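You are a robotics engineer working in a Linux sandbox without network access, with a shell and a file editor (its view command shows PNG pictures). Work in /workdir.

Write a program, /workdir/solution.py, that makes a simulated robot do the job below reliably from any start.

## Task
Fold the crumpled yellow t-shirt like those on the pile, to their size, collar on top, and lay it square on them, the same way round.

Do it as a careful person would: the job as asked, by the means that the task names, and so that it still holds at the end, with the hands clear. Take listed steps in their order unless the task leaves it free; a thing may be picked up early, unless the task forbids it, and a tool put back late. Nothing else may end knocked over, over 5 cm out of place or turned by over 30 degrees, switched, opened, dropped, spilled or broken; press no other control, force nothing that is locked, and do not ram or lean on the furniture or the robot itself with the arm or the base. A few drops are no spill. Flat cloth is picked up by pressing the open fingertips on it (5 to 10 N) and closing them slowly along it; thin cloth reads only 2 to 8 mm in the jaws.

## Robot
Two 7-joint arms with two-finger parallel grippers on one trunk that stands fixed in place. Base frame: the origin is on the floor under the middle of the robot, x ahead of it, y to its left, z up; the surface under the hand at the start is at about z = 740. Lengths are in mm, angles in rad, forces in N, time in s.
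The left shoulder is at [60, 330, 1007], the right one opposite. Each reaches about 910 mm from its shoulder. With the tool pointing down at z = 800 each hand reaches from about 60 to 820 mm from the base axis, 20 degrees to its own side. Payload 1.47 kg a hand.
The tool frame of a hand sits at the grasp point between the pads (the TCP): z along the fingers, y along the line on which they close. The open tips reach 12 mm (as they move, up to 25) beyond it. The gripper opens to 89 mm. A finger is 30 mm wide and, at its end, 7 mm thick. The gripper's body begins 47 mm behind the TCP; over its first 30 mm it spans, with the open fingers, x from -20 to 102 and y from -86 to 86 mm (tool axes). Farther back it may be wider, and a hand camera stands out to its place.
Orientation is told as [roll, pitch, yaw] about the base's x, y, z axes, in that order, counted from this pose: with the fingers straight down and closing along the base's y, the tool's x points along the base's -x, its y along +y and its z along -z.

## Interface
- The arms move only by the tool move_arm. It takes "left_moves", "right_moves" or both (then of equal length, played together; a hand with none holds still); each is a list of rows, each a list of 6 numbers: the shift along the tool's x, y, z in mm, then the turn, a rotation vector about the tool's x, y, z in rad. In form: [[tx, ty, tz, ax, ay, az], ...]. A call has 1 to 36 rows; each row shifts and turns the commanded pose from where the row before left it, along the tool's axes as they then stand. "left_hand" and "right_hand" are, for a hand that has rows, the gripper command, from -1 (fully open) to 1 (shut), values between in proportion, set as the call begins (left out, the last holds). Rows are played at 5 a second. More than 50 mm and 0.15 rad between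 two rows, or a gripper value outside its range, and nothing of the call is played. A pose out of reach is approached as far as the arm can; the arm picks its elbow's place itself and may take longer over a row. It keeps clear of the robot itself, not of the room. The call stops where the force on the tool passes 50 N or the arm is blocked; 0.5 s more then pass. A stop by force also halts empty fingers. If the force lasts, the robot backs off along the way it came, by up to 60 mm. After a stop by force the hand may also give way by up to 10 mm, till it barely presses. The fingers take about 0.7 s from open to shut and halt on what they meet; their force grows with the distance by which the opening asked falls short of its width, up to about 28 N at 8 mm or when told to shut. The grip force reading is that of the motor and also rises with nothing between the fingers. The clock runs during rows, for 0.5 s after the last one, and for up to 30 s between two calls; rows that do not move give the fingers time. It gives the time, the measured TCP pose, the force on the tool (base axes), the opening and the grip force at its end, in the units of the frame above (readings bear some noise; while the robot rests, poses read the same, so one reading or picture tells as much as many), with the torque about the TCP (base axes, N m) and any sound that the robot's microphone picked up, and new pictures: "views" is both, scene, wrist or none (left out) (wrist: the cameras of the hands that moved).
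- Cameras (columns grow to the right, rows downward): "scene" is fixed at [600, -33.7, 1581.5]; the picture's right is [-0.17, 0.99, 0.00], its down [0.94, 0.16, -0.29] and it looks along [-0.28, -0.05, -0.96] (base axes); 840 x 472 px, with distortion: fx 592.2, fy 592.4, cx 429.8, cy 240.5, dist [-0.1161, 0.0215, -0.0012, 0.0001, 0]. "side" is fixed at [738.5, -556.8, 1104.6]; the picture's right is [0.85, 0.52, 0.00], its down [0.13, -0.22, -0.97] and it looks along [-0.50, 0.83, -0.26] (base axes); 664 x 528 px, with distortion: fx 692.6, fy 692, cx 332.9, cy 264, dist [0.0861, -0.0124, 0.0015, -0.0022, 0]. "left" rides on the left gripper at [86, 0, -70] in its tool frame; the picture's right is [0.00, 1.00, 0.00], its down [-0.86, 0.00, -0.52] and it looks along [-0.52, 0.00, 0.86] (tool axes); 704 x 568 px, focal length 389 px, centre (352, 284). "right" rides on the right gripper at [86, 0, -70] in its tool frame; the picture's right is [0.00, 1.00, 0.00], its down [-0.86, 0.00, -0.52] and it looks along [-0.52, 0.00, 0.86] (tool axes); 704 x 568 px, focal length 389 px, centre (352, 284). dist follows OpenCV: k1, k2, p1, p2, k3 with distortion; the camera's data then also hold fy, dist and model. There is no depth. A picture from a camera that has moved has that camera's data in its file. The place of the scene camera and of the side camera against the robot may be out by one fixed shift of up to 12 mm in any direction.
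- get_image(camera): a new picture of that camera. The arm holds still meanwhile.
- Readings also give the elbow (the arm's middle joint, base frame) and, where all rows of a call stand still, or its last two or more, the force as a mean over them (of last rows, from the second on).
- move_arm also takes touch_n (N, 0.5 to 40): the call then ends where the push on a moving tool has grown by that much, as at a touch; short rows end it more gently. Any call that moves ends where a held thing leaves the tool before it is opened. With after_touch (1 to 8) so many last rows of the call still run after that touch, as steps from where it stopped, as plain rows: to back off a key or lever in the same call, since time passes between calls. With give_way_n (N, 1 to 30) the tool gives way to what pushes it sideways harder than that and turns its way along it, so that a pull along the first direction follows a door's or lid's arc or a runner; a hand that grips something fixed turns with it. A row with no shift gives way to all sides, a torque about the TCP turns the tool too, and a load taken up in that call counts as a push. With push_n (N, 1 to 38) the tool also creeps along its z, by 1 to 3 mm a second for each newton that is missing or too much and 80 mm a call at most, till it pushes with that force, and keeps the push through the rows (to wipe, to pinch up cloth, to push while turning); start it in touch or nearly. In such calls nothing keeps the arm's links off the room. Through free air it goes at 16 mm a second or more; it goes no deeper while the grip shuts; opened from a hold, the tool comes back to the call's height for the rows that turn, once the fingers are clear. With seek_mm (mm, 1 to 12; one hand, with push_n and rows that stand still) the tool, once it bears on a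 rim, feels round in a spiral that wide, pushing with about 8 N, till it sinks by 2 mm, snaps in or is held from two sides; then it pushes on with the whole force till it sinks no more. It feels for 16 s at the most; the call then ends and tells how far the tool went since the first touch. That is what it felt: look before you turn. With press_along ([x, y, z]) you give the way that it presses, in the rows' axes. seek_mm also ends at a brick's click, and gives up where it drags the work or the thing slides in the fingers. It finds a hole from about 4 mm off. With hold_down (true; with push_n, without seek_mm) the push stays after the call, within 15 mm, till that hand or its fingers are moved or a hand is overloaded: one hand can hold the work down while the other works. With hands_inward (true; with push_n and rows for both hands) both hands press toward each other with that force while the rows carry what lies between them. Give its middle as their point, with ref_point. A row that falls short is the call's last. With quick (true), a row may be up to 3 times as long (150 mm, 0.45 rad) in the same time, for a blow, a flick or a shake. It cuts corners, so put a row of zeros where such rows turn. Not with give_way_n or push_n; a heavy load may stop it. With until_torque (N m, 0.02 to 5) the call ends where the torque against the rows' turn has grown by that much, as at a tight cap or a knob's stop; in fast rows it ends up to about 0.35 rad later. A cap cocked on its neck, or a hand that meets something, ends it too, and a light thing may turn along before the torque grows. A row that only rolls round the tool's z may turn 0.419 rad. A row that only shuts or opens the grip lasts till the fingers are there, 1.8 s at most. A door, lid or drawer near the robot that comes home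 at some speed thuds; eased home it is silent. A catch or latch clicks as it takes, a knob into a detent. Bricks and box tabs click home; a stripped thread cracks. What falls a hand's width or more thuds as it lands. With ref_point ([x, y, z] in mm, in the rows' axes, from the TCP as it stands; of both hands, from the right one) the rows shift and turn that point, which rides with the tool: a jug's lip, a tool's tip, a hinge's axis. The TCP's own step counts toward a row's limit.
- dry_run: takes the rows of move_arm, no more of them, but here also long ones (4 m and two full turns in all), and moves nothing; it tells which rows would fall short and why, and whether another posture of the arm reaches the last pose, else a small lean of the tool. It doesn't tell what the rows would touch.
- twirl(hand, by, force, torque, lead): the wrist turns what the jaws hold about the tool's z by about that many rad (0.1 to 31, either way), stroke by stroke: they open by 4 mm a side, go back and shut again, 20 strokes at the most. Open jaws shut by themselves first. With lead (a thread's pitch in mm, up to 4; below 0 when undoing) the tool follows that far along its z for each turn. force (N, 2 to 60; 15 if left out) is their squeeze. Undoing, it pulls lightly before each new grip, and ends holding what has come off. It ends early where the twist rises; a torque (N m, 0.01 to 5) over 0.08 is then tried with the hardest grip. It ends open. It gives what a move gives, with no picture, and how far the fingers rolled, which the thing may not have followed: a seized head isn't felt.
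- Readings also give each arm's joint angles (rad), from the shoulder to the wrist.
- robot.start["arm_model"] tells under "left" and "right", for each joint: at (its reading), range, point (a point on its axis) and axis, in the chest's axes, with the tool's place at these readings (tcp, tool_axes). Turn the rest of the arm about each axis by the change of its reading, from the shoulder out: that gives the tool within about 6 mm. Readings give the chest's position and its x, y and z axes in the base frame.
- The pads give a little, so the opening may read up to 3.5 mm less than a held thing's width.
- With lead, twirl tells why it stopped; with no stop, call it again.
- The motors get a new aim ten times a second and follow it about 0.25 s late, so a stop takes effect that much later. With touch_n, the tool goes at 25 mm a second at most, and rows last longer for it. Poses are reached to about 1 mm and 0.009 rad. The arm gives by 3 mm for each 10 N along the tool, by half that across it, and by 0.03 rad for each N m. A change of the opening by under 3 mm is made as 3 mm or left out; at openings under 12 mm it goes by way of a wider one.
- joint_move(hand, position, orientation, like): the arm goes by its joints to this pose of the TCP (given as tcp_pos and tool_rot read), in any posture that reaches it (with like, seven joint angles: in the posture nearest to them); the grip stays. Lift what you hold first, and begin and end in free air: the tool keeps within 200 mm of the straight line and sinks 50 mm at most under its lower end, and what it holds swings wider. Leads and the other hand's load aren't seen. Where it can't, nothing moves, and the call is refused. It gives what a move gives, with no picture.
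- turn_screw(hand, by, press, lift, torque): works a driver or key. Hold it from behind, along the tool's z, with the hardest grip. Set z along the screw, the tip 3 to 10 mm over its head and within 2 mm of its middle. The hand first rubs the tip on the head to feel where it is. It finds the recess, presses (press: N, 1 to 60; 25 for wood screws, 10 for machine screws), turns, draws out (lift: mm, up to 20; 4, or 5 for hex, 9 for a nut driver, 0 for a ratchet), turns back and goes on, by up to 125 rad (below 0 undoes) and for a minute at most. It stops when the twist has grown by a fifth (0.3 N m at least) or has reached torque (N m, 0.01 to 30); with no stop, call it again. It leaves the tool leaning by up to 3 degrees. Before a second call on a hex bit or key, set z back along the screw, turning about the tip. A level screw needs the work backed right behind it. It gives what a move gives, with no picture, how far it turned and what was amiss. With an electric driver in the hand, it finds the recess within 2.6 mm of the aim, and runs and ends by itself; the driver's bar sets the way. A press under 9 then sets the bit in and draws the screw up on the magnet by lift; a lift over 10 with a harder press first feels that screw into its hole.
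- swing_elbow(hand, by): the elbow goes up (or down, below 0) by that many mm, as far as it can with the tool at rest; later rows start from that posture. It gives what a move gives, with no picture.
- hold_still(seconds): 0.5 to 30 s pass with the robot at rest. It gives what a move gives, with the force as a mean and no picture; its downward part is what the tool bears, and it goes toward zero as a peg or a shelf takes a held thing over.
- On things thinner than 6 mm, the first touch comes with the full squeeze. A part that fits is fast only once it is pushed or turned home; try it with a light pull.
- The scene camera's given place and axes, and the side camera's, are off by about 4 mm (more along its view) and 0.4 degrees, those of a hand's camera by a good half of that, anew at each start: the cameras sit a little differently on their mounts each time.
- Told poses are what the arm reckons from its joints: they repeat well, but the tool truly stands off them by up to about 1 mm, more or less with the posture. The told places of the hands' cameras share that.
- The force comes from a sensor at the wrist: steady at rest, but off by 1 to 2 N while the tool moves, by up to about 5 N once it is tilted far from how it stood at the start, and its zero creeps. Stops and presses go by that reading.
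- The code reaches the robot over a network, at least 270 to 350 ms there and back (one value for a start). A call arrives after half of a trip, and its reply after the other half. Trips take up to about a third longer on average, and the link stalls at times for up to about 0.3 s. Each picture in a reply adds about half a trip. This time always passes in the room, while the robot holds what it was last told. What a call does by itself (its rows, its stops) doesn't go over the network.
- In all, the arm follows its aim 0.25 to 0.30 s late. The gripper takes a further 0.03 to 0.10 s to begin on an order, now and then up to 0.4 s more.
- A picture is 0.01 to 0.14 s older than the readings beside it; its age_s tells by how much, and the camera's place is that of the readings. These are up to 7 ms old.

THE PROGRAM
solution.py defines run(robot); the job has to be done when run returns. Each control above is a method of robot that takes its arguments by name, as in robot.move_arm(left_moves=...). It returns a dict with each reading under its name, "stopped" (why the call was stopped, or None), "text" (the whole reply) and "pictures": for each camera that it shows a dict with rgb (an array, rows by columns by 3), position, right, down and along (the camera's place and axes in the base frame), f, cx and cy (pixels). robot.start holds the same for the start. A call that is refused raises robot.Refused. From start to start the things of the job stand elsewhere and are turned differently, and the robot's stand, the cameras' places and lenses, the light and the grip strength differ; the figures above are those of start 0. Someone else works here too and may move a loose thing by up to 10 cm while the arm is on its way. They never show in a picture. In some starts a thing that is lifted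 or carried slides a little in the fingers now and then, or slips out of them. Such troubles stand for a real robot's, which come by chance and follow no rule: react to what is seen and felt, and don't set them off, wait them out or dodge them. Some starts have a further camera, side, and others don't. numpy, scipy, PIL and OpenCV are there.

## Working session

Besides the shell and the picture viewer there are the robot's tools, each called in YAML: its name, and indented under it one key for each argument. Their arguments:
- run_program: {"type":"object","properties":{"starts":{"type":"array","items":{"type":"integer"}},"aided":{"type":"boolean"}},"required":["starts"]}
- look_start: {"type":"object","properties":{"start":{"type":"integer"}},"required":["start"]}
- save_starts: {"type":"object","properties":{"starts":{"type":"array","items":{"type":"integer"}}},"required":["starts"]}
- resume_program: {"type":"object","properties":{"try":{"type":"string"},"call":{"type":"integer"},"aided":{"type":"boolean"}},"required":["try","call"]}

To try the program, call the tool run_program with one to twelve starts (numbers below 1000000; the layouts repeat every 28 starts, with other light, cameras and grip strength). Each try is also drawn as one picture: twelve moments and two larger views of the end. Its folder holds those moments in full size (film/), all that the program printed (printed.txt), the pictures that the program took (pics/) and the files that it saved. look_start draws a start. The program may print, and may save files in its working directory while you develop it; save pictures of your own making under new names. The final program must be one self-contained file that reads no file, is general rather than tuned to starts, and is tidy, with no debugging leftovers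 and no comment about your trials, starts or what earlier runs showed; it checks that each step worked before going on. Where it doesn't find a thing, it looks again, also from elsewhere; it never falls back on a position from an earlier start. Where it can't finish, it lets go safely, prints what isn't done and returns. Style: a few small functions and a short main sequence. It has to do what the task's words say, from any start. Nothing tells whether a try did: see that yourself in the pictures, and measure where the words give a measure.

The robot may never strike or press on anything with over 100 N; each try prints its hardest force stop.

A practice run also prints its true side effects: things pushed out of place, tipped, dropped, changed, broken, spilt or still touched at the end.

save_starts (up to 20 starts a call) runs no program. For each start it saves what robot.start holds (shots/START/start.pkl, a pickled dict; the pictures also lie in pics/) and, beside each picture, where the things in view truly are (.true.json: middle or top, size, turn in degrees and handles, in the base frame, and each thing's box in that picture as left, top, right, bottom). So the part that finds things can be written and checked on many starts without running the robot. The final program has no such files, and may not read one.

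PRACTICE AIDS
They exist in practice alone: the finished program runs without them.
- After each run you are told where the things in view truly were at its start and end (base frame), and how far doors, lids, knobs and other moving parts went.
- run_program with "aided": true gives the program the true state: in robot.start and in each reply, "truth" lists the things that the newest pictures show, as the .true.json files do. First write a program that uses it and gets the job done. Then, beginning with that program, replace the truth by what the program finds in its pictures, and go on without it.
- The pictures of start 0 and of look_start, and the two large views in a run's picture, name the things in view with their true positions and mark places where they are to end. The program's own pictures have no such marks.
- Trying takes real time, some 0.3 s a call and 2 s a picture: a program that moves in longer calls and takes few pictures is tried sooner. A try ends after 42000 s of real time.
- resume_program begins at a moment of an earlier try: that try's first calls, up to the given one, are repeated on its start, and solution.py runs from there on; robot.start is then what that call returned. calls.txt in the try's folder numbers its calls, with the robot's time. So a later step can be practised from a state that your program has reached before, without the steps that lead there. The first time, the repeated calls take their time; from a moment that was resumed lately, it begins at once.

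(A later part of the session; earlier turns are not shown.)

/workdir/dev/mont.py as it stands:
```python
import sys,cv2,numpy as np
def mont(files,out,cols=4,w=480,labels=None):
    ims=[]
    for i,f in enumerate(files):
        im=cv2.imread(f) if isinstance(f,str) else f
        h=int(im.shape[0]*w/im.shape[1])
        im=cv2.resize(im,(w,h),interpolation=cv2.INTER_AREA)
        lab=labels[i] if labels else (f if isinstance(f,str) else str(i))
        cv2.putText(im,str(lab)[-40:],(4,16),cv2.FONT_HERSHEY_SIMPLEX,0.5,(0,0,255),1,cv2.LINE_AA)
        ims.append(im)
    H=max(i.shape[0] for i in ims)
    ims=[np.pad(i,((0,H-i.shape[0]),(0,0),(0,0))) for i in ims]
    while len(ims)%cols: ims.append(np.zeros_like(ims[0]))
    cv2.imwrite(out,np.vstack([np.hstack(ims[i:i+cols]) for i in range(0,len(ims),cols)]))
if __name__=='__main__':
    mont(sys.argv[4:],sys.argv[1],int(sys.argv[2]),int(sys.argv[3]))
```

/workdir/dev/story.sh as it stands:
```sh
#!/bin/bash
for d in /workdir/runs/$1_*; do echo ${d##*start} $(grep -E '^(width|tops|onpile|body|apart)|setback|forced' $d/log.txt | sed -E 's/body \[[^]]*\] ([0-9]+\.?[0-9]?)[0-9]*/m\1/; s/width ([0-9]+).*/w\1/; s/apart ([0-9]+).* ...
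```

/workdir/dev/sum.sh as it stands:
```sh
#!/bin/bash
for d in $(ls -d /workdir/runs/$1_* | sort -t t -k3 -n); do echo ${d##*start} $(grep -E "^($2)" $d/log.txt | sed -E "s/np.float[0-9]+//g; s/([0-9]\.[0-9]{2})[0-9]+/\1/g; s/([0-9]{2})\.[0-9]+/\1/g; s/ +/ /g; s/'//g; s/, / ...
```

```bash
cd /workdir && sed -n 400,800p dev/main.py; cat dev/harness.py; cat dev/var.py; cat dev/mk2.sh
```

```text
        self.pile, mat = self.search(lambda pictures: (find_pile(pictures), patch(pictures, "mat", 0)), (520, across - 100))
        (self.near, right), (_, self.left) = np.percentile(GRID[mat], [0.3, 99.7], 0)
        self.clear = GRID[..., 1] > right - 30
        middle = np.clip(45, self.pile[1] + 400, self.left - 290)
        self.collar = np.array([max(self.near - 28, 270 - 0.3 * max(middle - 100, 0)), middle])
        log('room', self.near, self.left, self.collar)  #DEV

    def search(self, find, target, **view):
        """What find makes of new pictures of the target; where it fails, it gets some from other places."""
        for shift in (0, -180, 180):
            try:
                return find(self.arms.look(np.add(target, (0, shift)), **view))
            except Setback as why:
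                log('      ! search', why)  #DEV
                failure = why
        raise failure

    def shirt(self, target, height=4, **view):
        return self.search(lambda pictures: patch(pictures, "shirt", height, self.clear), target, **view)

    def find_pile(self, target):
        self.pile = self.search(find_pile, target, hands=["right"], apart=0)


# ---- The steps

def take_ends(arms, room, bias, slant):
    """Hangs the shirt by an outermost tip, trails it on the table and pinches the tail's end, or slant to the right of it."""
    expect('heap')  #DEV
    points = GRID[room.shirt((room.near + 290, room.pile[1] + 450))]
    points = points[(points[:, 0] > room.near + 20) & (points[:, 1] > room.pile[1] + 160)]
    if not len(points):
        raise Untidy("the shirt lies in a heap on the pile")
    xy, way = tip(points, np.linalg.norm(points - points.mean(0), axis=1) + points @ bias)
    across = np.clip(-130, room.pile[1] + 290, room.left - 440)
    start, drag = np.array([max(room.near + 80, 320, 230 - 0.7 * across), across]), 0.6
    arms.go({"right": pose((380, min(start[1] - 330, xy[1] - 330, -300)), 360, 0.8, 0.2)})
    arms.pinch({"left": pinch_pose("left", xy, nearest(way, 0))}, 40)
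    arms.move({"left": [shifted(arms.at["left"], up=100), pose(start, 600, 0.1, 1)]}, rest=2)
    arms.move({"left": [pose(start + far * unit(drag), *rest) for far, *rest in ((185, 555, 0.4, 1), (370, 480, 0.6, 1), (560, 370, 0.2, 0.85))]}, step=40)
    expect('tail', start + 330 * unit(drag))  #DEV
    points = GRID[room.shirt(start + 330 * unit(drag), hands=["right"], apart=230, lean=0.6)]
    xy, way = tip(points, points @ unit(drag + PI + slant))
    p = pinch_pose("right", xy, nearest(way, 0.8, PI), 0.25)
    arms.go({"right": shifted(p, (-40, -130), 130)})
    arms.pinch({"right": p}, 40)


def take_sleeves(arms, mask):
    """Pinches both sleeves of a shirt that was laid by a sleeve and a hem corner: one lies far out, one at the other end."""
    points = GRID[mask]
    centred = points - (0, (points[:, 1].min() + points[:, 1].max()) / 2)
    side = max((1, -1), key=lambda side: np.max(centred @ (1, 0.7 * side)))
    tips = [tip(points, points @ towards) for towards in ((1, 0.7 * side), (-0.5, -side))]
    log('apart', np.linalg.norm(tips[0][0] - tips[1][0]), np.ptp(points, axis=0), len(points) * 4)  #DEV
    if np.ptp(points[:, 1]) < 490 or np.linalg.norm(tips[0][0] - tips[1][0]) < 400:
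        raise Setback("the shirt didn't spread out")
    arms.pinch({hand: pinch_pose(hand, xy, way) for hand, (xy, way) in zip(HANDS[::side], tips)}, 40)


def lay_out(arms, room):
    """Stretches the shirt between the hands and lays it down towards the robot."""
    end, drop = np.array([max(room.collar[0] + 70, room.near + 80), room.collar[1]]), 355
    hold = Hold(arms)
    hold.grips = {hand: (nearest(PI / 2, heading, PI), 0) for hand, (heading, _) in hold.grips.items()}
    hold.width = np.clip(hold.width, 230, 430)
    if GHOST: hold.width = 430  #DEV
    arms.move({hand: [shifted(arms.at[hand], up=70 * (hand == "right")), hold.station(hand, end + (290, 0), drop + 20)] for hand in HANDS})
    if GHOST: arms.move({hand: shifted(arms.at[hand], (0, SIDE[hand] * 35)) for hand in HANDS})  #DEV
    if GHOST: return hold.__setattr__('width', 495), hold.carry([(end + (left * (drop + 25), 0), high * drop) for left, high in LAY] + [(end, 14)]), arms.release(HANDS)  #DEV
    arms.move({hand: shifted(arms.at[hand], (0, SIDE[hand] * (560 - hold.width) / 2)) for hand in HANDS}, step=5, touch_n=3)
    hold.width = Hold(arms, 5).width
    log('width', hold.width)  #DEV
    hold.carry([(end + (left * (drop + 25), 0), high * drop) for left, high in LAY] + [(end, 14)], step=40)
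    arms.release(HANDS)


def lift_hem(arms, room, body, fold):
    """Swings the hem up so that the top of the shirt, which lies folded back, flips open; lays it down again."""
    arms.pinch({hand: pinch_pose(hand, place(body, (LENGTH - 20, SIDE[hand] * 148)), body[2], 0.2) for hand in HANDS}, 32)
    hold, end = Hold(arms, -2), room.collar + (LENGTH - 20, 0)
    top, height = place(body, (fold - 50, 0)), (LENGTH - 45 - min(fold, 140)) / LAY[0, 1]
    rise = [(hold.middle + left * (top - hold.middle), 8 + high * height, hold.turn) for left, high in LAY[::-1]]
    hold.carry(rise[:2], step=35)
    hold.carry(rise[2:], rest=2, quick=True)
    snap(arms, 'top')  #DEV
    hold.carry([(end + left * (top - end), high * height, left * hold.turn) for left, high in LAY[1:]] + [(end, 14)], step=35)
    arms.release(HANDS)


def survey(arms, room):
    """The spread shirt's outline, its frame, how far its hem misses the pattern, and whether its print shows."""
    def find(pictures):
        mask = patch(pictures, "shirt", 4, room.clear)
        return mask, *find_body(mask, 0), any((colours(p, 4)["print"] & mask).sum() * CELL ** 2 > 1500 for p in pictures)

    return room.search(find, room.collar + (250, 0))


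def open_out(arms, room):
    """Lays the shirt out by its sleeves and lifts its hem till it lies flat, back up; returns its outline and frame."""
    lay_out(arms, room)
    expect('laid', np.r_[room.collar - (95, 0), 0])  #DEV
    mask, body, miss, _ = survey(arms, room)
    if miss > 8:
        take_sleeves(arms, mask)
        lay_out(arms, room)
        mask, body, miss, _ = survey(arms, room)
    for leeway in (24, 45):
        if miss > 8:
            raise Setback("the shirt didn't spread out")
        log('fold', top_edge(mask, body, 50), top_edge(mask, body, -50))  #DEV
        lift_hem(arms, room, body, np.clip(min(top_edge(mask, body, at) for at in (50, -50)), 100, 200))
        expect(np.r_[room.collar, 0], [169, 169])  #DEV
        mask, body, miss, printed = survey(arms, room)
        tuck = max(top_edge(mask, body, side * across) - along for along, across in SHOULDER for side in (1, -1))
        sleeve = min(reach_across(mask, body, side, 0, 280) for side in (1, -1))
        log('tops', [int(top_edge(mask, body, v)) for v in (150, 100, 50, 0, -50, -100, -150)], int(tuck), int(sleeve), printed)  #DEV
        if printed and tuck < 70:
            raise Setback("the shirt lies front up")
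        if miss < 6 and tuck < leeway and sleeve > HALF_WIDTH + 25:
            return mask, find_body(mask, body[2], 240)[0]
    raise Rumpled("the shirt doesn't lie flat")


def arc(p, line, out, share, rise, tilt=0.0):
    """The pose after that share of half a turn about a fold line; out points from the line to the pose."""
    radius, angle = (p[:2] - line) @ out, share * PI
    p = turned(p, 2 * share * (nearest(bearing(out) + PI / 2, p[3], PI) - p[3]))
    tilt -= share * place([0, 0, p[3]], p[4:]) @ out
    p = shifted(p, radius * (np.cos(angle) - 1) * out, tilt=tilt * out)
    p[2] = TABLE + 8 + 0.85 * radius * np.sin(angle) + (rise - 8) * share
    return p


def swing(p, body, side, half, shares, tilt):
    """The poses that turn a side of the shirt over, so that half is left of its width."""
    return [arc(p, place(body, (0, side * half)), side * unit(body[2] + PI / 2), share, 24, tilt * share) for share in shares]


def corner_pose(hand, mask, body, side):
    """Where the hand pinches the side's edge, as near to the hem as it reaches with ease."""
    for along in (450, 435, 420):
        edge = reach_across(mask, body, side, along - 12, along + 12)
        p = pinch_pose(hand, place(body, (along, side * (edge - 18))), body[2], 0.1)
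        if p[4] < 0.6:
            break
    log('corner', along, p[3:], spare_reach(hand, p))  #DEV
    return p


def fold_side(arms, mask, body, side, drag):
    """Turns one side over by its sleeve and, if in reach, its hem corner, after drawing the shirt that far to this side."""
    near, far = HANDS[::side]
    out = side * unit(body[2] + PI / 2)
    points = GRID[mask][within(body, GRID[mask])[:, 0] < 230]
    sleeve = tip(points, points @ (out - 0.3 * unit(body[2])), 25)[0]
    grips = {near: pinch_pose(near, sleeve, body[2], np.interp(sleeve[0], (300, 400, 500), (0, 0.25, 0.6))), far: corner_pose(far, mask, body, side)}
    if grips[far][4] > 0.6 and not drag:
        del grips[far]
        arms.go({far: pose(place(body, (330, -side * 330)), 300, body[2], 0.3)})
    arms.pinch(grips, 36, 7.5)
    shares, half = np.linspace(0.15, 1, 8), 120 if far in grips else 113
    paths = {near: swing(arms.at[near], body, side, half, np.clip(shares, 0.25, 0.75), -0.25), far: swing(arms.at[far], body, side, 100, shares, 0.7)}
    landing = swing(shifted(arms.at[near], drag * out), body + [*(drag * out), 0], side, half, (0.87, 1), 0.55)
    arms.move({hand: [paths[hand][0]] + [shifted(p, drag * out) for p in paths[hand]] for hand in grips}, step=25)
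    snap(arms, 'over')  #DEV
    if far in grips:
        arms.release([far])
        arms.go({far: pose(place(body, (330, -side * 330)), 300, body[2], 0.3)})
    arms.move({near: landing}, step=25)
    arms.release([near], stroke=-25 * out)
    return body + [*(drag * out), 0]


def fold_corner(arms, mask, body, side):
    """Turns a hem corner over that still lies open."""
    hand = HANDS[side < 0]
    arms.pinch({hand: corner_pose(hand, mask, body, side)}, 36, 7.5)
    arms.move({hand: swing(arms.at[hand], body, side, 92, np.linspace(0.15, 1, 8), 0.7)}, step=25)
    arms.release([hand])


def fold_sides(arms, room, mask, body):
    first = -1 if body[1] > -10 else 1
    goal = np.clip(first * 45, room.pile[1] + 290, room.left - 185)
    for side, drag in ((first, max(first * (goal - body[1]), 0)), (-first, 0)):
        body = fold_side(arms, mask, body, side, drag)
        for tries in range(3):
            expect(body, [169 if s == -first == -side else 103 for s in (1, -1)])  #DEV
            mask = room.shirt(place(body, (LENGTH / 2, 0)), 8)
            if side == first:
                body = find_body(mask, body[2], 240, [-side])[0]
            log('reach', [round(reach_across(mask, body, side, u - 25, u + 25)) for u in range(50, 460, 50)])  #DEV
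            if reach_across(mask, body, side, 380, LENGTH) < HALF_FOLDED[1] + 15:
                break
            if tries == 2:
                raise Setback("a hem corner didn't fold over")
            fold_corner(arms, mask, body, side)
        if reach_across(mask, body, side, 0, 380) > HALF_FOLDED[1] + 22:
            raise Setback("a sleeve didn't fold over")
    return mask, body


def fold_half(arms, mask, body):
    """Turns the hem over onto the collar."""
    body, edges = centre_line(mask, body, 70, LENGTH - 25)
    arms.pinch({hand: pinch_pose(hand, place(body, (LENGTH - 22, edge - SIDE[hand] * 24)), body[2] - SIDE[hand] * PI / 2, 0.55)
                for hand, edge in zip(HANDS, edges[-1])}, 38, 7)
    line, out, start = place(body, (263, 0)), unit(body[2]), dict(arms.at)
    arms.move({hand: [arc(start[hand], line, out, share, 46) for share in np.linspace(0, 1, 9)[1:]] for hand in HANDS}, step=25)
    snap(arms, 'half')  #DEV
    arms.release(HANDS)
    return body


def slide_pile(arms, room, by):
    """Pushes the pile sideways by its foot, with the open fingers; to the right they reach in under what lies on it."""
    way, skew, lean, height, contact = (1, -0.06, 0, -5, 131) if by > 0 else (-1, 0.11, 0.5, -1, 108)
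    start, end = (pose(room.pile[:2] + (0, y - way * contact), height, way * PI / 2 + skew, lean) for y in (-45 * way, by))
    arms.go({"right": shifted(start, up=140)}, opening=89)
    arms.move({"right": start})
    arms.move({"right": end}, step=14)
    snap(arms, 'slid')  #DEV
    for up in (0, 60, 140):
        arms.move({"right": shifted(end, (0, -way * 45), up)})
    room.pile, room.slid = room.pile + (0, by, 0), room.slid + by
    if GHOST: D['slid'] = room.slid  #DEV


def fetch_pile(arms, room):
    """Slides the pile to where the left hand reaches over all of it."""
    arms.go({"left": view_pose("left", (450, max(room.pile[1] + 400, 0)), 150, 0.33)})
    room.find_pile(room.pile[:2])
    for shift in range(0, 300, 10):
        if spare_reach("left", reachable("left", pose(room.pile[:2] + (135, 85 + shift), 300, -PI / 2, 0.6))) > 24:
            break
    if shift:
        slide_pile(arms, room, shift + 20)
        room.find_pile(room.pile[:2])


def stack(arms, room, body):
    """Lifts the packet by its fold and lays it on the pile from the far edge to the near one."""
    expect('packet', body)  #DEV
    mask = room.shirt(place(body, (160, 0)), 15)
    spine = np.percentile(within(body, GRID[mask])[:, 0], 99)
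    body, edges = centre_line(mask, body, 80, spine - 15)
    log('spine', spine)  #DEV
    grips = {hand: place(body, (spine - 12, edge - inset)) for hand, edge, inset in zip(HANDS, edges[-1], (30, -22))}
    arms.go({"right": pose(grips["right"] - (60, 100), 260, 0.3 - PI / 2)})
    arms.pinch({hand: pinch_pose(hand, grips[hand], body[2] - PI / 2, lean) for hand, lean in zip(HANDS, (0.42, -0.1))}, 44, 7)
    hold = Hold(arms, -3)
    hold.carry([(hold.middle - back * unit(body[2]), height, hold.turn) for back, height in ((20, 90), (60, 190), (100, 300))], step=30, rest=2)
    snap(arms, 'spine')  #DEV
    hold.grips["left"] += (0, 0.22)

    def station(left, height):
        return place(room.pile, (258 * left - 98, edges[-1].mean() - 5)), PILE_HEIGHT + height, room.pile[2], 0.7 * (1 - left)

    hold.carry([station(1, 268)], step=30, rest=3)
    hold.carry([station(left, max(8 + high * 234, 40)) for left, high in LAY] + [station(0, 32)], step=25)
    snap(arms, 'on')  #DEV
    arms.release(HANDS, 36)
    arms.move({"left": shifted(arms.at["left"], (0, 100), 80)})
    arms.go({"left": pose((480, max(room.pile[1] + 550, 150)), 360, -PI / 2, 0.3)})


def inspect_pile(arms, room):
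    """Checks that the packet has the pile's size and place, and that nothing sticks out."""
    expect('packet', np.r_[place(room.pile, (-120, 0)), room.pile[2]])  #DEV
    inside = within(room.pile, GRID[room.shirt(room.pile[:2], PILE_HEIGHT + 12, hands=["right"], apart=0)])
    outer, bulk = (np.percentile(inside, [share, 100 - share], 0) * [[-1], [1]] for share in (0.05, 3))
    over, sticking = outer - HALF_FOLDED, outer - bulk - 0.06 * HALF_FOLDED
    log('onpile', over.ravel().round(), sticking.ravel().round())  #DEV
    if max(np.abs(over).max(), np.abs(over.sum(0)).max()) > 25 or sticking.max() > 15:
        raise Untidy("the shirt doesn't lie square on the pile")


def return_pile(arms, room):
    if room.slid:
        slide_pile(arms, room, -room.slid)


def let_go(arms, room):
    """Frees the hands; a shirt that is held up is first trailed down onto the mat."""
    held = [hand for hand in arms.holding if arms.read[hand + "_opening"] > 0.5 and arms.at[hand][2] > TABLE + 30][:1]
    free, middle, arms.holding = [hand for hand in HANDS if hand not in held], room.collar + (200, 0), set()
    arms.release(free)
    for hand, other in zip(held, free):
        aside = SIDE[other] * max(SIDE[other] * middle[1] + 480, SIDE[other] * arms.at[other][1] + 100)
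        arms.go({other: pose((400, aside), 360, 0, 0.2)})
        arms.move({hand: [shifted(arms.at[hand], up=max(TABLE + 300 - arms.at[hand][2], 0)),
                          pose(middle - (0, 130), 420, 0, 0.6), pose(middle + (0, 130), 50, 0, 0.2)]}, step=40)
        arms.release([hand])


def take_off(arms, room):
    """Takes the shirt off the pile, for another go."""
    arms.pinch({"right": shifted(pinch_pose("right", place(room.pile, (70, -80)), 0), up=PILE_HEIGHT + 10)}, 44)
    let_go(arms, room)


def fold_and_stack(arms, room, setback):
    """One go at the job; after a setback it begins at the end of the shirt that is likeliest to be a free corner."""
    if isinstance(setback, Untidy):
        take_off(arms, room)
    if setback:
        take_ends(arms, room, (-0.5, 1 if isinstance(setback, Rumpled) else -1), 0)
    else:
        take_ends(arms, room, (0, 0.1), 0.8)
    mask, body = open_out(arms, room)
    mask, body = fold_sides(arms, room, mask, body)
    body = fold_half(arms, mask, body)
    fetch_pile(arms, room)
    stack(arms, room, body)
    inspect_pile(arms, room)


def run(robot):
    arms, setback = Arms(robot), None
    try:
        room = Room(arms)
    except Setback as why:
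        return print(f"Not done, and nothing was touched: {why}.")
    for _ in range(V['attempts']):
        try:
            setback = fold_and_stack(arms, room, setback)
        except Setback as why:
            log('      ! setback', why)  #DEV
            setback = why
            let_go(arms, room)
        return_pile(arms, room)
        if not setback:
            break
    arms.look(room.pile[:2], ["right"], 0)  #DEV
    snap(arms, 'end')  #DEV
    print(f"Not done: {setback}." if setback else "The shirt lies folded on the pile.")

# ======== dev harness
import time, pickle, os, re, inspect
LOG = open('log.txt', 'a')
def log(*a): print(*[np.round(x, 2).tolist() if isinstance(x, (np.ndarray, float, np.floating)) else x for x in a], file=LOG, flush=True)
START = int((re.findall(r'start(\d+)', os.getcwd()) or [0])[0]); LAYOUT = START % 28
PILES={0:(491,-438),1:(491,-338),2:(541,-338),3:(491,-538),4:(541,-488),5:(491,-338),6:(541,-338),7:(441,-88),8:(491,-438),9:(441,-488),10:(491,-638),11:(491,-438),12:(441,-338),13:(591,-438),14:(491,-238),15:(491,-438),16:(541,-388),17:(441,-388),18:(491,-638),19:(491,-438),20:(491,-488),21:(441,-188),22:(441,-288),23:(591,-538),24:(441,-388),25:(491,-438),26:(591,-438),27:(641,-288)}
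HEAPS={0: [562, -3, 540, 141], 1: [471, 67, 450, 211], 2: [632, 141, 648, 287], 3: [516, -102, 565, 35], 4: [522, -3, 507, 143], 5: [496, 166, 501, 312], 6: [533, 54, 526, 200], 7: [487, 427, 527, 568], 8: [483, -25, 492, 120], 9: [428, -56, 420, 90], 10: [554, -242, 545, -96], 11: [583, -15, 606, 130], 12: [484, 50, 461, 194], 13: [581, -29, 596, 117], 14: [471, 208, 438, 350], 15: [520, -47, 480, 94], 16: [561, 4, 604, 144], 17: [553, 94, 503, 231], 18: [572, -162, 621, -24], 19: [462, -10, 412, 127], 20: [475, -86, 416, 48], 21: [472, 316, 452, 460], 22: [410, 160, 458, 298], 23: [598, -144, 624, 0], 24: [508, 65, 566, 199], 25: [473, -4, 530, 130], 26: [594, -13, 647, 123], 27: [645, 217, 638, 363]}
D = dict(n=0, k=0, t0=time.time(), truth={}, expect=None)
def where():
    names = [f.function for f in inspect.stack(0)[1:]]
    names = names[:names.index('job')] if 'job' in names else names
    return '.'.join(n for n in names[::-1] if n not in ('note', 'move', 'keep', 'stay', 'carry', 'shirt', 'search', 'run', 'snap', 'fold_and_stack') and n[0] != '<')
def take(rep):
    for t in rep.get('truth') or []: D['truth'][t['name'].replace('folded ', '').split()[0]] = t
def note(arms, rep, hands, text=True):
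    L = arms.read
    log(f"[{D['n']}] {'L%d ' % LAYOUT if GHOST else ''}{where()} t={L['t']}",
        *[f"| {h[0]} {np.round(arms.at[h][:3]).astype(int).tolist()} {np.round(arms.at[h][3:],2).tolist()} F{L[h+'_ft_force']} o{L[h+'_opening']}" + f" J{np.round(L[h+'_joint angles'],1).tolist()}"  for h in hands])
    extra = [l for l in rep.get('text', '').split('\n') if text and not l.startswith(('left_', 'right_', 't:', 'chest')) and 'joints allow' not in l and 'so far' not in l and 'as much as was asked' not in l]
    if extra: log('      !', ' / '.join(extra).replace('out of reach, approached as far as the arm can', '')[:400])
    y = D['truth'].get('yellow')
    if y and not GHOST: log('      truth', np.array(y['own_corners']).astype(int).tolist(), 'neck', np.array(y['neck']).astype(int).tolist(), 'top', y['top_z'], 'open', y['lies_open'])
def save(arms, pictures, name):
    D['k'] += 1
    pics = {c: dict(p, rgb=cv2.imencode('.jpg', p['rgb'], [1, 97])[1]) for c, p in pictures.items()}
    pickle.dump(dict(pictures=pics, truth=D['truth'], call=D['n'], pose=arms.at), open(f"v{D['k']:02d}_{name}.pkl", 'wb'))
def keep(arms, pictures):
    if not GHOST: save(arms, dict(zip(HANDS[-len(pictures):], pictures)), ([w for w in where().split('.') if w not in ('look', '')] or ['final'])[-1].strip('_'))
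def snap(arms, name):
    if not GHOST and 'side' in arms.robot.start['pictures']: save(arms, arms.robot.get_image(camera='side')['pictures'], name)
def expect(*a): D['expect'] = a
PATTERN = np.array([(14, 0), (11, 30), (0, 58), (10, 65), (52, 155), (90, 217), (135, 261), (212, 205), (201, 172)], float)
def ghost_mask(kind):
    e = D['expect']; m = np.zeros(GRID.shape[:2], np.uint8)
    if kind == 'pile': poly = place([*PILES[LAYOUT], 0], [(116, 105), (116, -105), (-116, -105), (-116, 105)]) + (0, D['slid'])
    elif kind == 'mat': poly = place([*PILES[LAYOUT], 0], [(449, 843), (449, -172), (-251, -172), (-251, 843)])
    elif isinstance(e[0], str) and e[0] == 'heap':
        c, t = np.array(HEAPS[LAYOUT], float).reshape(2, 2); poly = place([*c, bearing(t - c)], [(146, 0), (0, 100), (-100, 0), (0, -100)])
    elif isinstance(e[0], str) and e[0] == 'tail': poly = place([*e[1], 0.6], [(-20, 0), (100, 70), (100, -70)])
    elif isinstance(e[0], str) and e[0] == 'laid': poly = place(e[1], [(140, 250), (200, 169), (475, 169), (475, -169), (200, -169), (140, -250)])
    elif isinstance(e[0], str): poly = place(e[1], [(0, 108), (240, 108), (240, -108), (0, -108)])
    else:
        half = {s: np.array([*PATTERN, (475, 169)] if h > 150 else [*PATTERN[:4], (30, h), (475, h)]) * [1, s] for s, h in zip((1, -1), e[1])}
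        poly = place(e[0], np.vstack([half[1], half[-1][::-1]]))
    cv2.fillPoly(m, [np.int32(np.round((poly - GRID[0, 0]) / CELL))[:, ::-1].copy()], 1)
    return m > 0
class Proxy:
    def __init__(s, r): s.r = r; s.start = r.start; s.Refused = r.Refused; take(r.start)
    def __getattr__(s, name):
        def call(**kw):
            rep = getattr(s.r, name)(**kw); D['n'] += 1; take(rep); return rep
        return call
_run = run
def job(robot): _run(robot)
def run(robot):
    global LAYOUT, TABLE, PILE_HEIGHT
    log('variant', V); p = Proxy(robot)
    if not GHOST: return job(p)
    TABLE = 810.0; PILE_HEIGHT = 20.0
    for LAYOUT in GHOSTS[START]:
        D['slid'] = 0; job(p); p.start = dict(p.start, **{k: v for k, v in p.get_image(camera='left').items() if k != 'pictures'})
        p.start.update({k: v for k, v in p.hold_still(seconds=0.5).items() if k != 'pictures'})
GHOST = False
V = dict(attempts=2)
GHOSTS = {}
#!/bin/bash
# mk2.sh final | mk2.sh real | mk2.sh ghost   (variants in dev/var.py)
cd /workdir
if [ "$1" = final ]; then grep -v '#DEV$' dev/main.py > solution.py
else cat dev/main.py dev/harness.py dev/var.py > solution.py; [ "$1" = ghost ] && echo "GHOST = True" >> solution.py; fi
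python3 -m py_compile solution.py && echo built
```

```bash
cd /workdir && dev/story.sh 030; ls runs/030_start346; cat dev/seq.py; cat dev/crop.py; cat dev/two.py
```

```text
339 w512 m7.4 m4.5 tops [55,39,41,41,44,42,51] 54 248 m3.6 tops [46,30,31,26,24,23,43] 41 218 m3.5 m1.4 onpile [8,-6,-10,-2] [3,2,9,4]
341 w519 m2.6 m3.2 tops [28,5,-12,2,-9,5,33] 0 214 m2.9 m1.5 onpile [2,9,2,1] [5,8,5,4]
345 w518 m3.7 m3.1 tops [42,10,-10,2,-9,9,33] 6 259 m2.9 m2 onpile [3,3,-1,-5] [3,7,5,3]
346 w504 m5.2 m2.7 tops [29,3,-12,1,-10,7,31] 0 213 m2.6 m2.3 ! setback a sleeve didn't fold over w555 m12.1 a450 w488 m3.1 m2.1 tops [27,5,-17,-7,-13,9,37] 1 200 True ! lies front up
350 w520 m4 m2.5 tops [25,3,-21,-1,-21,1,25] -6 259 m2.9 m1.4 onpile [12,6,-6,-7] [2,5,12,2]
352 w508 m3.3 m2.4 tops [26,1,-19,3,-16,6,27] -3 217 m2.6 m1.7 onpile [12,9,-12,-1] [2,9,8,3]
354 w512 m3.2 m3.3 tops [25,1,-13,0,-14,5,32] -3 212 m3.8 m1.7 ! setback a sleeve didn't fold over w555 m11.5 a464 w505 m3.4 m2.2 tops [25,0,-17,-9,-18,10,35] 0 207 True ! lies front up
356 w511 m4.3 m4 tops [25,0,-7,2,-16,15,33] 5 227 m4.9 m1.6 ! setback a sleeve didn't fold over w548 m14.1 a442 w499 m10.5 ! didn't spread out
357 w519 m2.9 m2.9 tops [27,3,-11,2,-14,6,28] -1 263 m3 m2.5 onpile [2,3,1,-15] [1,7,6,2]
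360 w514 m4.3 m2.7 tops [34,8,-3,4,-7,14,36] 6 258 m2.5 m1.5 onpile [3,2,-5,-4] [2,7,5,2]
361 w509 m4.5 m3.3 tops [30,10,-17,2,-13,7,27] 0 206 m3.7 m1.4 onpile [12,0,-14,-7] [1,4,10,1]
362 w518 m3.7 m2.3 tops [32,11,-4,20,-4,8,27] 5 211 m2.7 m1.3 onpile [3,-1,-2,-10] [2,4,6,2]
calls.txt
film
film.png
log.txt
pics
printed.txt
solution.py
v01_init.pkl
v02_take_ends.pkl
v03_take_ends.pkl
v04_survey.pkl
v05_top.pkl
v06_survey.pkl
v07_over.pkl
v08_fold_sides.pkl
v09_take_ends.pkl
v10_take_ends.pkl
v11_survey.pkl
v12_survey.pkl
v13_top.pkl
v14_survey.pkl
v15_final.pkl
v16_end.pkl
import sys
sys.path.insert(0,'/workdir/dev')
from show import *
# seq.py OUT cols w files: tight mosaics with truth marks and the next pinch points
out,cols,w=sys.argv[1],*map(int,sys.argv[2:4]); ims=[]; fs=sys.argv[4:]
for f in fs:
    d=lp(f); t=d['truth']['yellow']; P=np.array(t['own_corners']+[t['neck']]); c=t['centre']
    s=640/w; x=(c[0]-280,c[0]+280); y=(c[1]-320,c[1]+320)
    im=mosaic(d,x,y,s); im=np.clip(im*(212/np.percentile(im[...,0],97)),0,255).astype(np.uint8); im=grid(im,x,y,s)
    Q=lambda p:(int((y[1]-p[1])/s),int((x[1]-p[0])/s))
    for i,p in enumerate(P): cv2.circle(im,Q(p),3,(255,0,255),-1); cv2.putText(im,'AB12N'[i],Q(p),0,0.55,(255,0,255),2)
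    last=None; pts=[]
    for l in open(os.path.dirname(f)+'/log.txt'):
        m=re.match(r'\[(\d+)\] (\S+)',l)
        if not m or int(m.group(1))<=d['call']: continue
        if 'look' in m.group(2): break
        if m.group(2).endswith('pinch'): pts=[eval(q) for q in re.findall(r'\| [lr] (\[[^]]*\])',l)]
    for p in pts: cv2.circle(im,Q(p),7,(0,0,255),2)
    ims.append(im[:,:,::-1].copy())
mont(ims,out,cols,w,[f.split('start')[1][:-4] for f in fs])
import sys
sys.path.insert(0,'/workdir/dev')
from show import *
# crop.py OUT cols w half what(neck|centre|0..3) files : raw-ish ortho from the single best camera
out,cols,w,half,what=sys.argv[1],int(sys.argv[2]),int(sys.argv[3]),int(sys.argv[4]),sys.argv[5]; ims=[]
for f in sys.argv[6:]:
    d=lp(f); P=d['pictures']
    if 'side' in P or 'scene' in P: ims.append(list(P.values())[0]['rgb'][:,:,::-1].copy()); continue
    t=d['truth']['yellow']; c=np.array(t[what] if what in t else t['own_corners'][int(what)],float)
    z=t['centre'][2]+12
    p=min(P.values(),key=lambda p:abs(p['position'][1]-c[1])); s=2*half/w
    x=(c[0]-half,c[0]+half); y=(c[1]-half,c[1]+half)
    im=ortho(p,z,x,y,s); im=np.clip(im*(212/np.percentile(im[...,0],97)),0,255).astype(np.uint8)
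    im=grid(im,x,y,s,50)
    cv2.putText(im,f"top {t['top_z']:.0f}",(5,im.shape[0]-6),0,0.5,(255,255,255),1)
    ims.append(im[:,:,::-1].copy())
mont(ims,out,cols,w,[f.replace('runs/','')[:-4] for f in sys.argv[6:]])
import sys
sys.path.insert(0,'/workdir/dev')
from show import *
# two.py OUT cols w halfx halfy z files : mosaic centred on the shirt, at plane z
out,cols,w,hx,hy,z=sys.argv[1],*map(int,sys.argv[2:7]); ims=[]
for f in sys.argv[7:]:
    d=lp(f); t=d['truth']['yellow']; P=np.array(t['own_corners']+[t['neck']]); c=[(P[:,0].max()+P[:,0].min())/2,t['centre'][1]]
    s=2*hy/w; x=(c[0]-hx,c[0]+hx); y=(c[1]-hy,c[1]+hy)
    im=mosaic(d,x,y,s,z); im=np.clip(im*(212/np.percentile(im[...,0],97)),0,255).astype(np.uint8); im=grid(im,x,y,s)
    cv2.putText(im,f"top {t['top_z']:.0f}",(5,im.shape[0]-6),0,0.5,(255,255,255),1); ims.append(im[:,:,::-1].copy())
mont(ims,out,cols,w,[f.replace('runs/','').replace('start','')[:-4] for f in sys.argv[7:]])
```

```bash
cd /workdir && python3 dev/crop.py /tmp/f30.png 4 380 170 centre runs/030_start*/v*_final.pkl
```

```text
/workdir/dev/crop.py:13: RuntimeWarning: divide by zero encountered in scalar divide
  im=ortho(p,z,x,y,s); im=np.clip(im*(212/np.percentile(im[...,0],97)),0,255).astype(np.uint8)
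/workdir/dev/crop.py:13: RuntimeWarning: invalid value encountered in multiply
  im=ortho(p,z,x,y,s); im=np.clip(im*(212/np.percentile(im[...,0],97)),0,255).astype(np.uint8)
/workdir/dev/crop.py:13: RuntimeWarning: invalid value encountered in cast
  im=ortho(p,z,x,y,s); im=np.clip(im*(212/np.percentile(im[...,0],97)),0,255).astype(np.uint8)
```

View /tmp/f30.png

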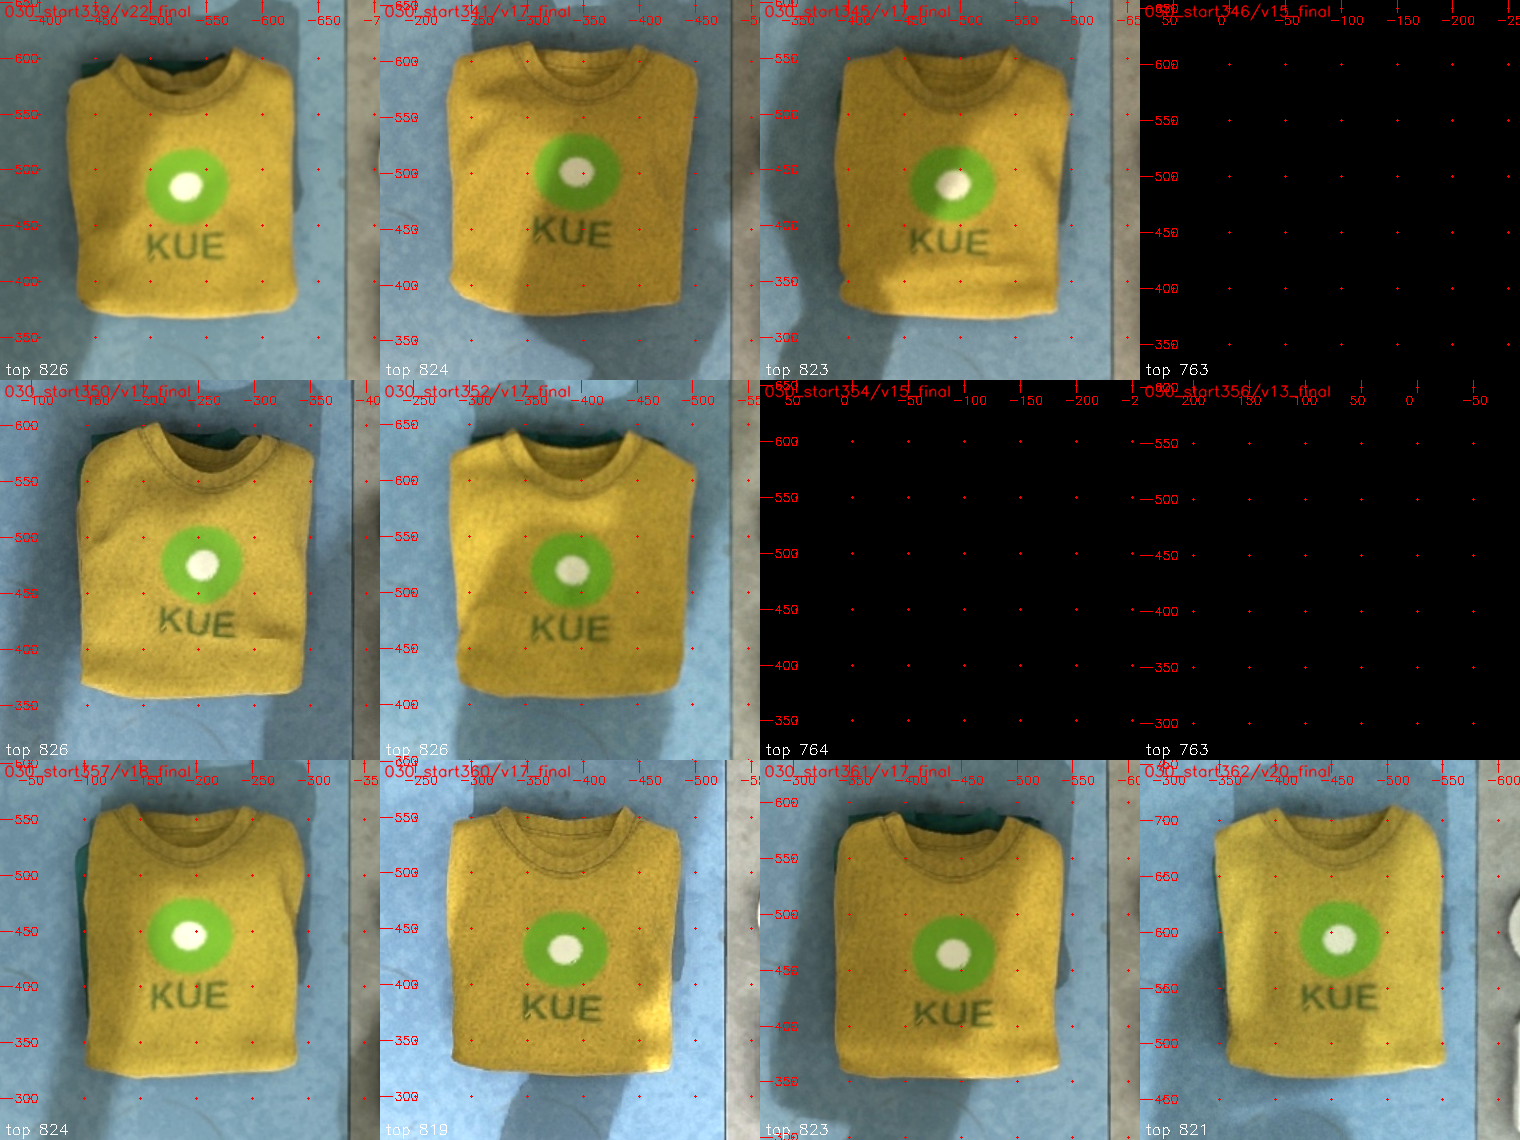

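```bash
cd /workdir && ls runs/030_start354 runs/030_start356 | grep pkl | tr '\n' ' '; F=""; for s in 346 354 356; do a=$(ls runs/030_start$s/v*_survey.pkl | sed -n 1p); b=$(ls runs/030_start$s/v*_survey.pkl | sed -n 2p); c=$(ls runs/030_start$s/v*_fold_sides.pkl | sed -n 1p); F="$F $a $b $c"; done; python3 dev/seq.py /tmp/s30.png 3 520 $F
```

```text
v01_init.pkl v02_take_ends.pkl v03_take_ends.pkl v04_survey.pkl v05_top.pkl v06_survey.pkl v07_over.pkl v08_fold_sides.pkl v09_take_ends.pkl v10_take_ends.pkl v11_survey.pkl v12_survey.pkl v13_top.pkl v14_survey.pkl v15_final.pkl v16_end.pkl v01_init.pkl v02_take_ends.pkl v03_take_ends.pkl v04_survey.pkl v05_top.pkl v06_survey.pkl v07_over.pkl v08_fold_sides.pkl v09_take_ends.pkl v10_take_ends.pkl v11_survey.pkl v12_survey.pkl v13_final.pkl v14_end.pkl 
```

View /tmp/s30.png

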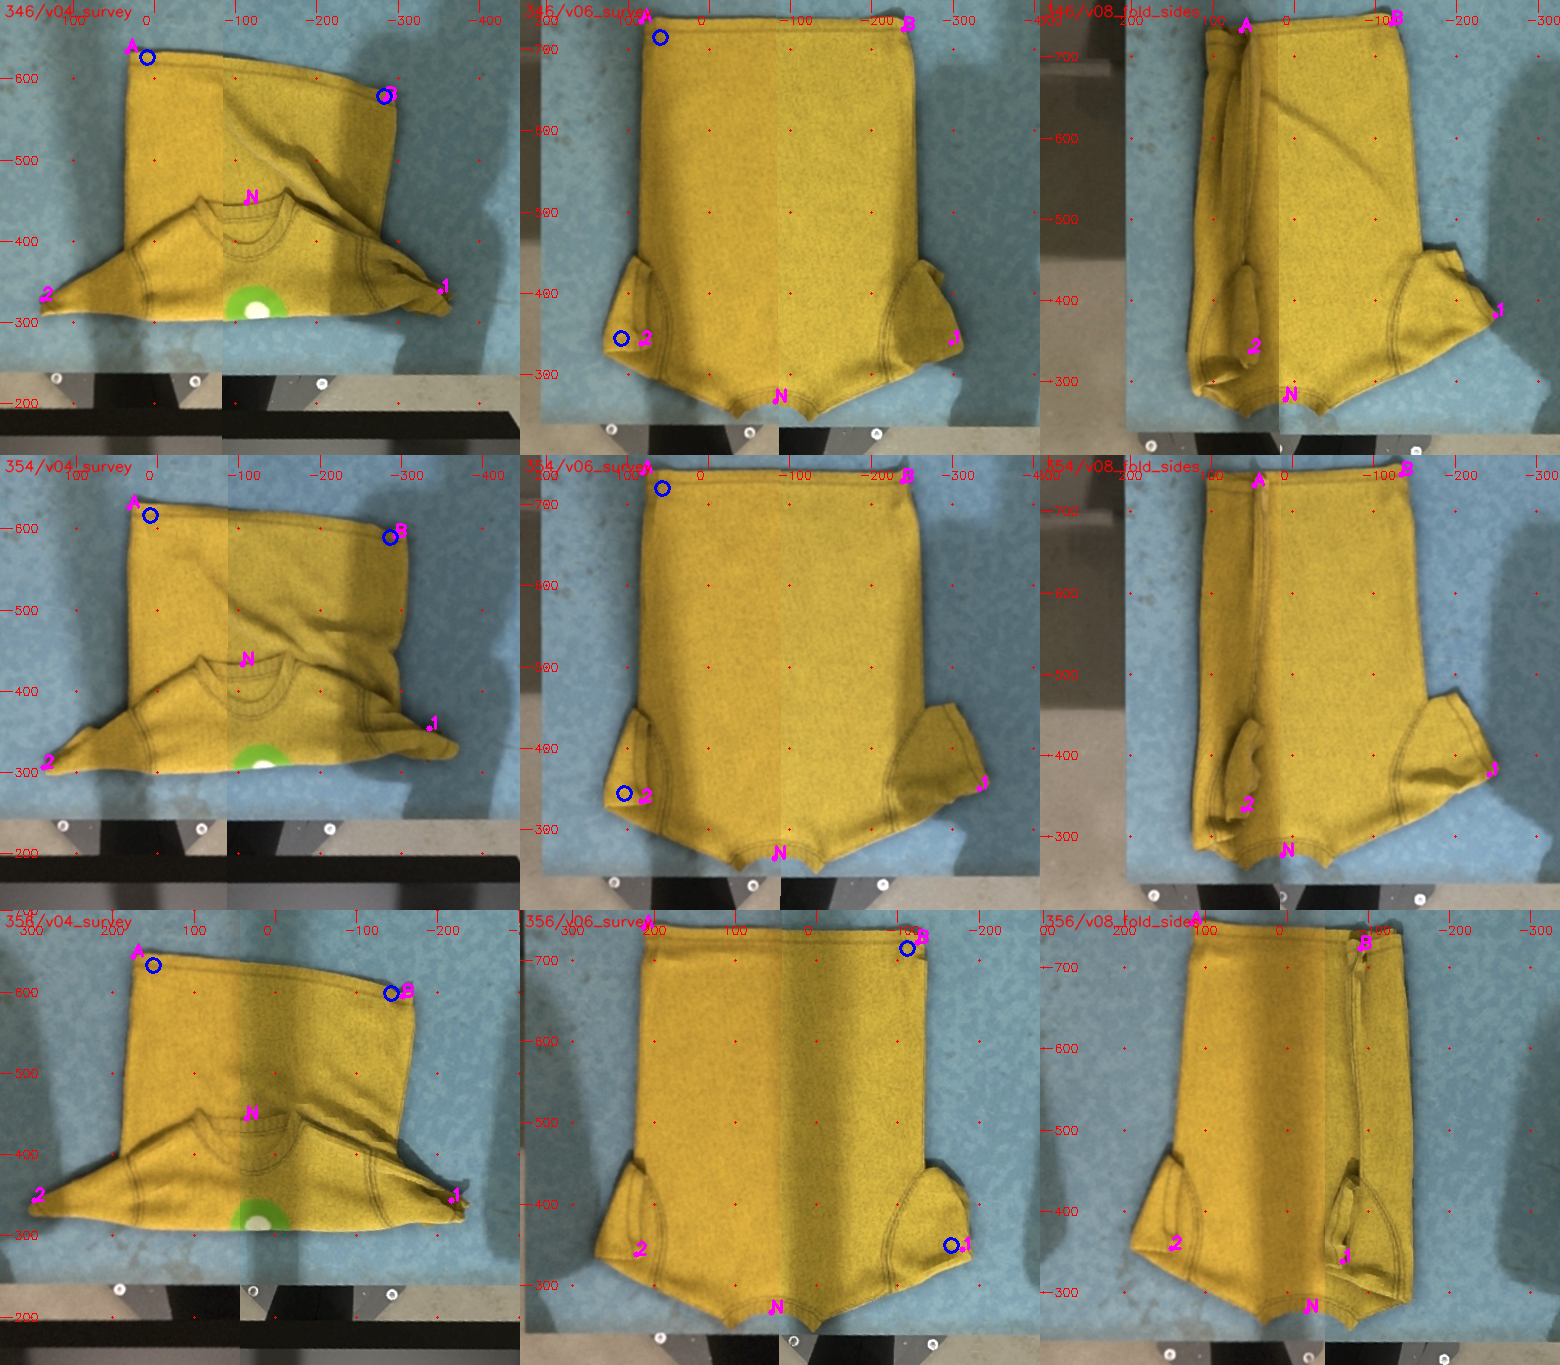

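```bash
cd /workdir && dev/sum.sh 030 '^(reach|edges|spine)' 130; echo; dev/sum.sh 027 '^(reach)' 130
```

```text
339 reach [102,100,94,96,96,96,94,90,84] reach [112,112,112,112,112,110,104,100,96] edges [[110,112,110,112,104,100,94],[-94,-88,-86,-
341 reach [125,123,120,116,110,107,101,93,85] reach [113,113,111,108,109,107,104,98,92] edges [[113,111,108,109,104,98,89],[-113,-110,
345 reach [105,105,104,105,103,101,98,93,89] reach [105,108,108,109,108,109,106,99,100] edges [[105,108,108,107,106,98,97],[-88,-89,-8
346 reach [130,129,123,115,110,102,94,86,79]
350 reach [118,117,114,113,112,109,107,104,101] reach [113,113,109,108,108,105,101,96,94] edges [[113,109,107,107,102,95,93],[-108,-10
352 reach [129,122,118,113,108,104,98,89,83] reach [119,117,113,109,110,108,101,94,92] edges [[117,113,108,109,102,94,91],[-110,-104,-
354 reach [133,129,121,113,107,103,99,93,85]
356 reach [136,135,129,125,123,116,110,104,94]
357 reach [113,112,110,108,105,103,100,97,94] reach [100,101,100,100,104,106,127,153,158] reach [99,101,102,104,106,108,108,103,95] ed
360 reach [112,112,110,107,105,101,96,88,77] reach [106,106,107,107,111,110,107,106,102] edges [[105,107,106,110,108,105,100],[-98,-96
361 reach [111,111,108,108,104,101,95,88,82] reach [106,110,109,109,111,110,107,105,99] edges [[106,109,107,110,107,105,96],[-102,-100
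362 reach [103,104,104,104,104,100,95,91,84] reach [114,114,111,108,106,105,102,99,96] edges [[114,111,107,106,103,98,96],[-93,-92,-92

283 reach [117,119,121,122,120,118,110,100,97] reach [105,107,107,106,106,106,106,102,97]
285 reach [110,109,105,104,101,99,96,92,83] reach [101,101,100,99,99,100,98,97,89]
287 reach [104,104,103,102,101,102,101,98,88] reach [98,99,100,101,104,105,128,153,162] reach [98,99,100,105,108,107,106,104,98]
290 reach [122,124,123,116,114,110,103,99,93] reach [99,102,104,104,104,103,101,97,93]
292 reach [92,94,94,94,94,94,90,86,82] reach [112,114,112,110,110,110,106,102,98]
294 reach [110,108,106,104,103,102,98,94,88] reach [102,104,104,105,105,105,103,101,95]
295 reach [110,107,105,104,100,96,91,85,78] reach [93,97,98,102,104,105,104,99,99]
299 reach [103,103,100,100,98,96,92,85,81] reach [95,100,102,106,108,108,106,101,99]
301 reach [102,101,100,97,94,93,89,85,82] reach [107,109,109,106,107,111,133,156,167] reach [109,111,111,110,111,110,107,97,91]
302 reach [105,105,104,103,102,100,95,91,88] reach [102,103,103,105,104,103,100,98,94]
303 reach [118,109,104,103,100,97,92,85,76] reach [119,114,110,110,110,110,109,104,99]
306
```

```bash
cd /workdir && cat dev/whip.py; cat dev/show.py | head -40; ls runs | tail -50 | tr '\n' ' '
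```

```text
import sys,glob,re,numpy as np
for d in sorted(sum([glob.glob(f'/workdir/runs/{r}_*') for r in sys.argv[1:]],[])):
    L=open(d+'/log.txt').read().split('\n'); idx=[i for i,l in enumerate(L) if re.match(r'\[\d+\] \S*lift_hem t=',l)]
    for k in range(0,len(idx)-2,3):
        a,b,c=(L[i] for i in idx[k:k+3]); t=lambda l:float(re.search(r't=([\d.]+)',l).group(1))
        tops=next(l for l in L[idx[k]:] if l.startswith('tops')); v=np.array(eval(re.search(r'\[.*\]',tops).group(0)))
        tr=[l for l in L[:idx[k]] if 'truth' in l][-1]; neck=eval(re.search(r'neck (\[.*?\])',tr).group(1)); C=eval(re.search(r'\[\[.*\]\]',tr).group(0))
        print(d[-3:],k//3,'dt %.1f'%(t(b)-t(a)),re.findall(r'\| [lr] (\[[^]]*\])',b),'neck',neck[0],'hem',C[0][0],C[1][0],'slv',C[3][0],C[2][0],'tuck',(v-[36,10,-10,2,-10,10,36]).tolist())
import sys,glob,os,re
sys.path.insert(0,'/workdir/dev')
from geo import *
from mont import mont
def mosaic(d,x,y,s=1.0,z=743):
    pics=[p for c,p in d['pictures'].items() if c in('left','right')]
    acc=None
    X,Y=np.meshgrid(np.arange(x[1],x[0],-s),np.arange(y[1],y[0],-s),indexing='ij')
    best=np.full(X.shape,-1e9); out=np.zeros(X.shape+(3,),np.uint8)
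    for p in pics:
        uv=project(p,np.stack([X,Y,np.full_like(X,z)],-1)).astype(np.float32)
        im=cv2.remap(p['rgb'],uv[...,0],uv[...,1],cv2.INTER_LINEAR)
        ok=(uv[...,0]>0)&(uv[...,0]<703)&(uv[...,1]>0)&(uv[...,1]<567)
        fing=(uv[...,1]>345)&(abs(uv[...,0]-352)>135)
        sc=np.where(ok,-np.hypot(X-p['position'][0],Y-p['position'][1])-2000*fing,-1e9)
        m=sc>best; out[m]=im[m]; best=np.maximum(best,sc)
    return out
def lp(f):
    d=pickle.load(open(f,'rb'))
    for p in d['pictures'].values():
        if p['rgb'].ndim<3: p['rgb']=cv2.imdecode(p['rgb'],1)
    return d
def panel(f,s=1.6):
    d=lp(f)
    if not any(c in d['pictures'] for c in('left','right')):
        return list(d['pictures'].values())[0]['rgb'][:,:,::-1].copy()
    st=int(re.search(r'start(\d+)',f).group(1))%28
    px,py=PILE[st]; x=(px-290,px+370); y=(py-130,py+800)
    im=grid(mosaic(d,x,y,s),x,y,s)
    t=(d.get('truth') or {}).get('yellow')
    if t:
        for i,p in enumerate(t['own_corners']+[t['neck']]):
            c=(int((y[1]-p[1])/s),int((x[1]-p[0])/s)); cv2.circle(im,c,3,(255,0,255),-1); cv2.putText(im,'AB12N'[i],c,0,0.5,(255,0,255),1)
    return im[:,:,::-1].copy()
PILE={0:(491,-438),1:(491,-338),2:(541,-338),3:(491,-538),4:(541,-488),5:(491,-338),6:(541,-338),7:(441,-88),8:(491,-438),9:(441,-488),10:(491,-638),11:(491,-438),12:(441,-338),13:(591,-438),14:(491,-238),15:(491,-438),16:(541,-388),17:(441,-388),18:(491,-638),19:(491,-438),20:(491,-488),21:(441,-188),22:(441,-288),23:(591,-538),24:(441,-388),25:(491,-438),26:(591,-438),27:(641,-288)}
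if __name__=='__main__':
    fs=sys.argv[4:]
    mont([panel(f) for f in fs],sys.argv[1],int(sys.argv[2]),int(sys.argv[3]),[f.replace('runs/','')[:-4] for f in fs])
026_start11 026_start12 026_start16 026_start17 026_start2 026_start4 026_start5 026_start6 026_start8 026_start9 027_start283 027_start285 027_start287 027_start290 027_start292 027_start294 027_start295 027_start299 027_start301 027_start302 027_start303 027_start306 028_start308 028_start309 028_start312 028_start313 028_start315 028_start317 028_start318 028_start320 028_start321 028_start326 028_start329 028_start335 029_start111 029_start27 029_start55 029_start83 030_start339 030_start341 030_start345 030_start346 030_start350 030_start352 030_start354 030_start356 030_start357 030_start360 030_start361 030_start362 
```

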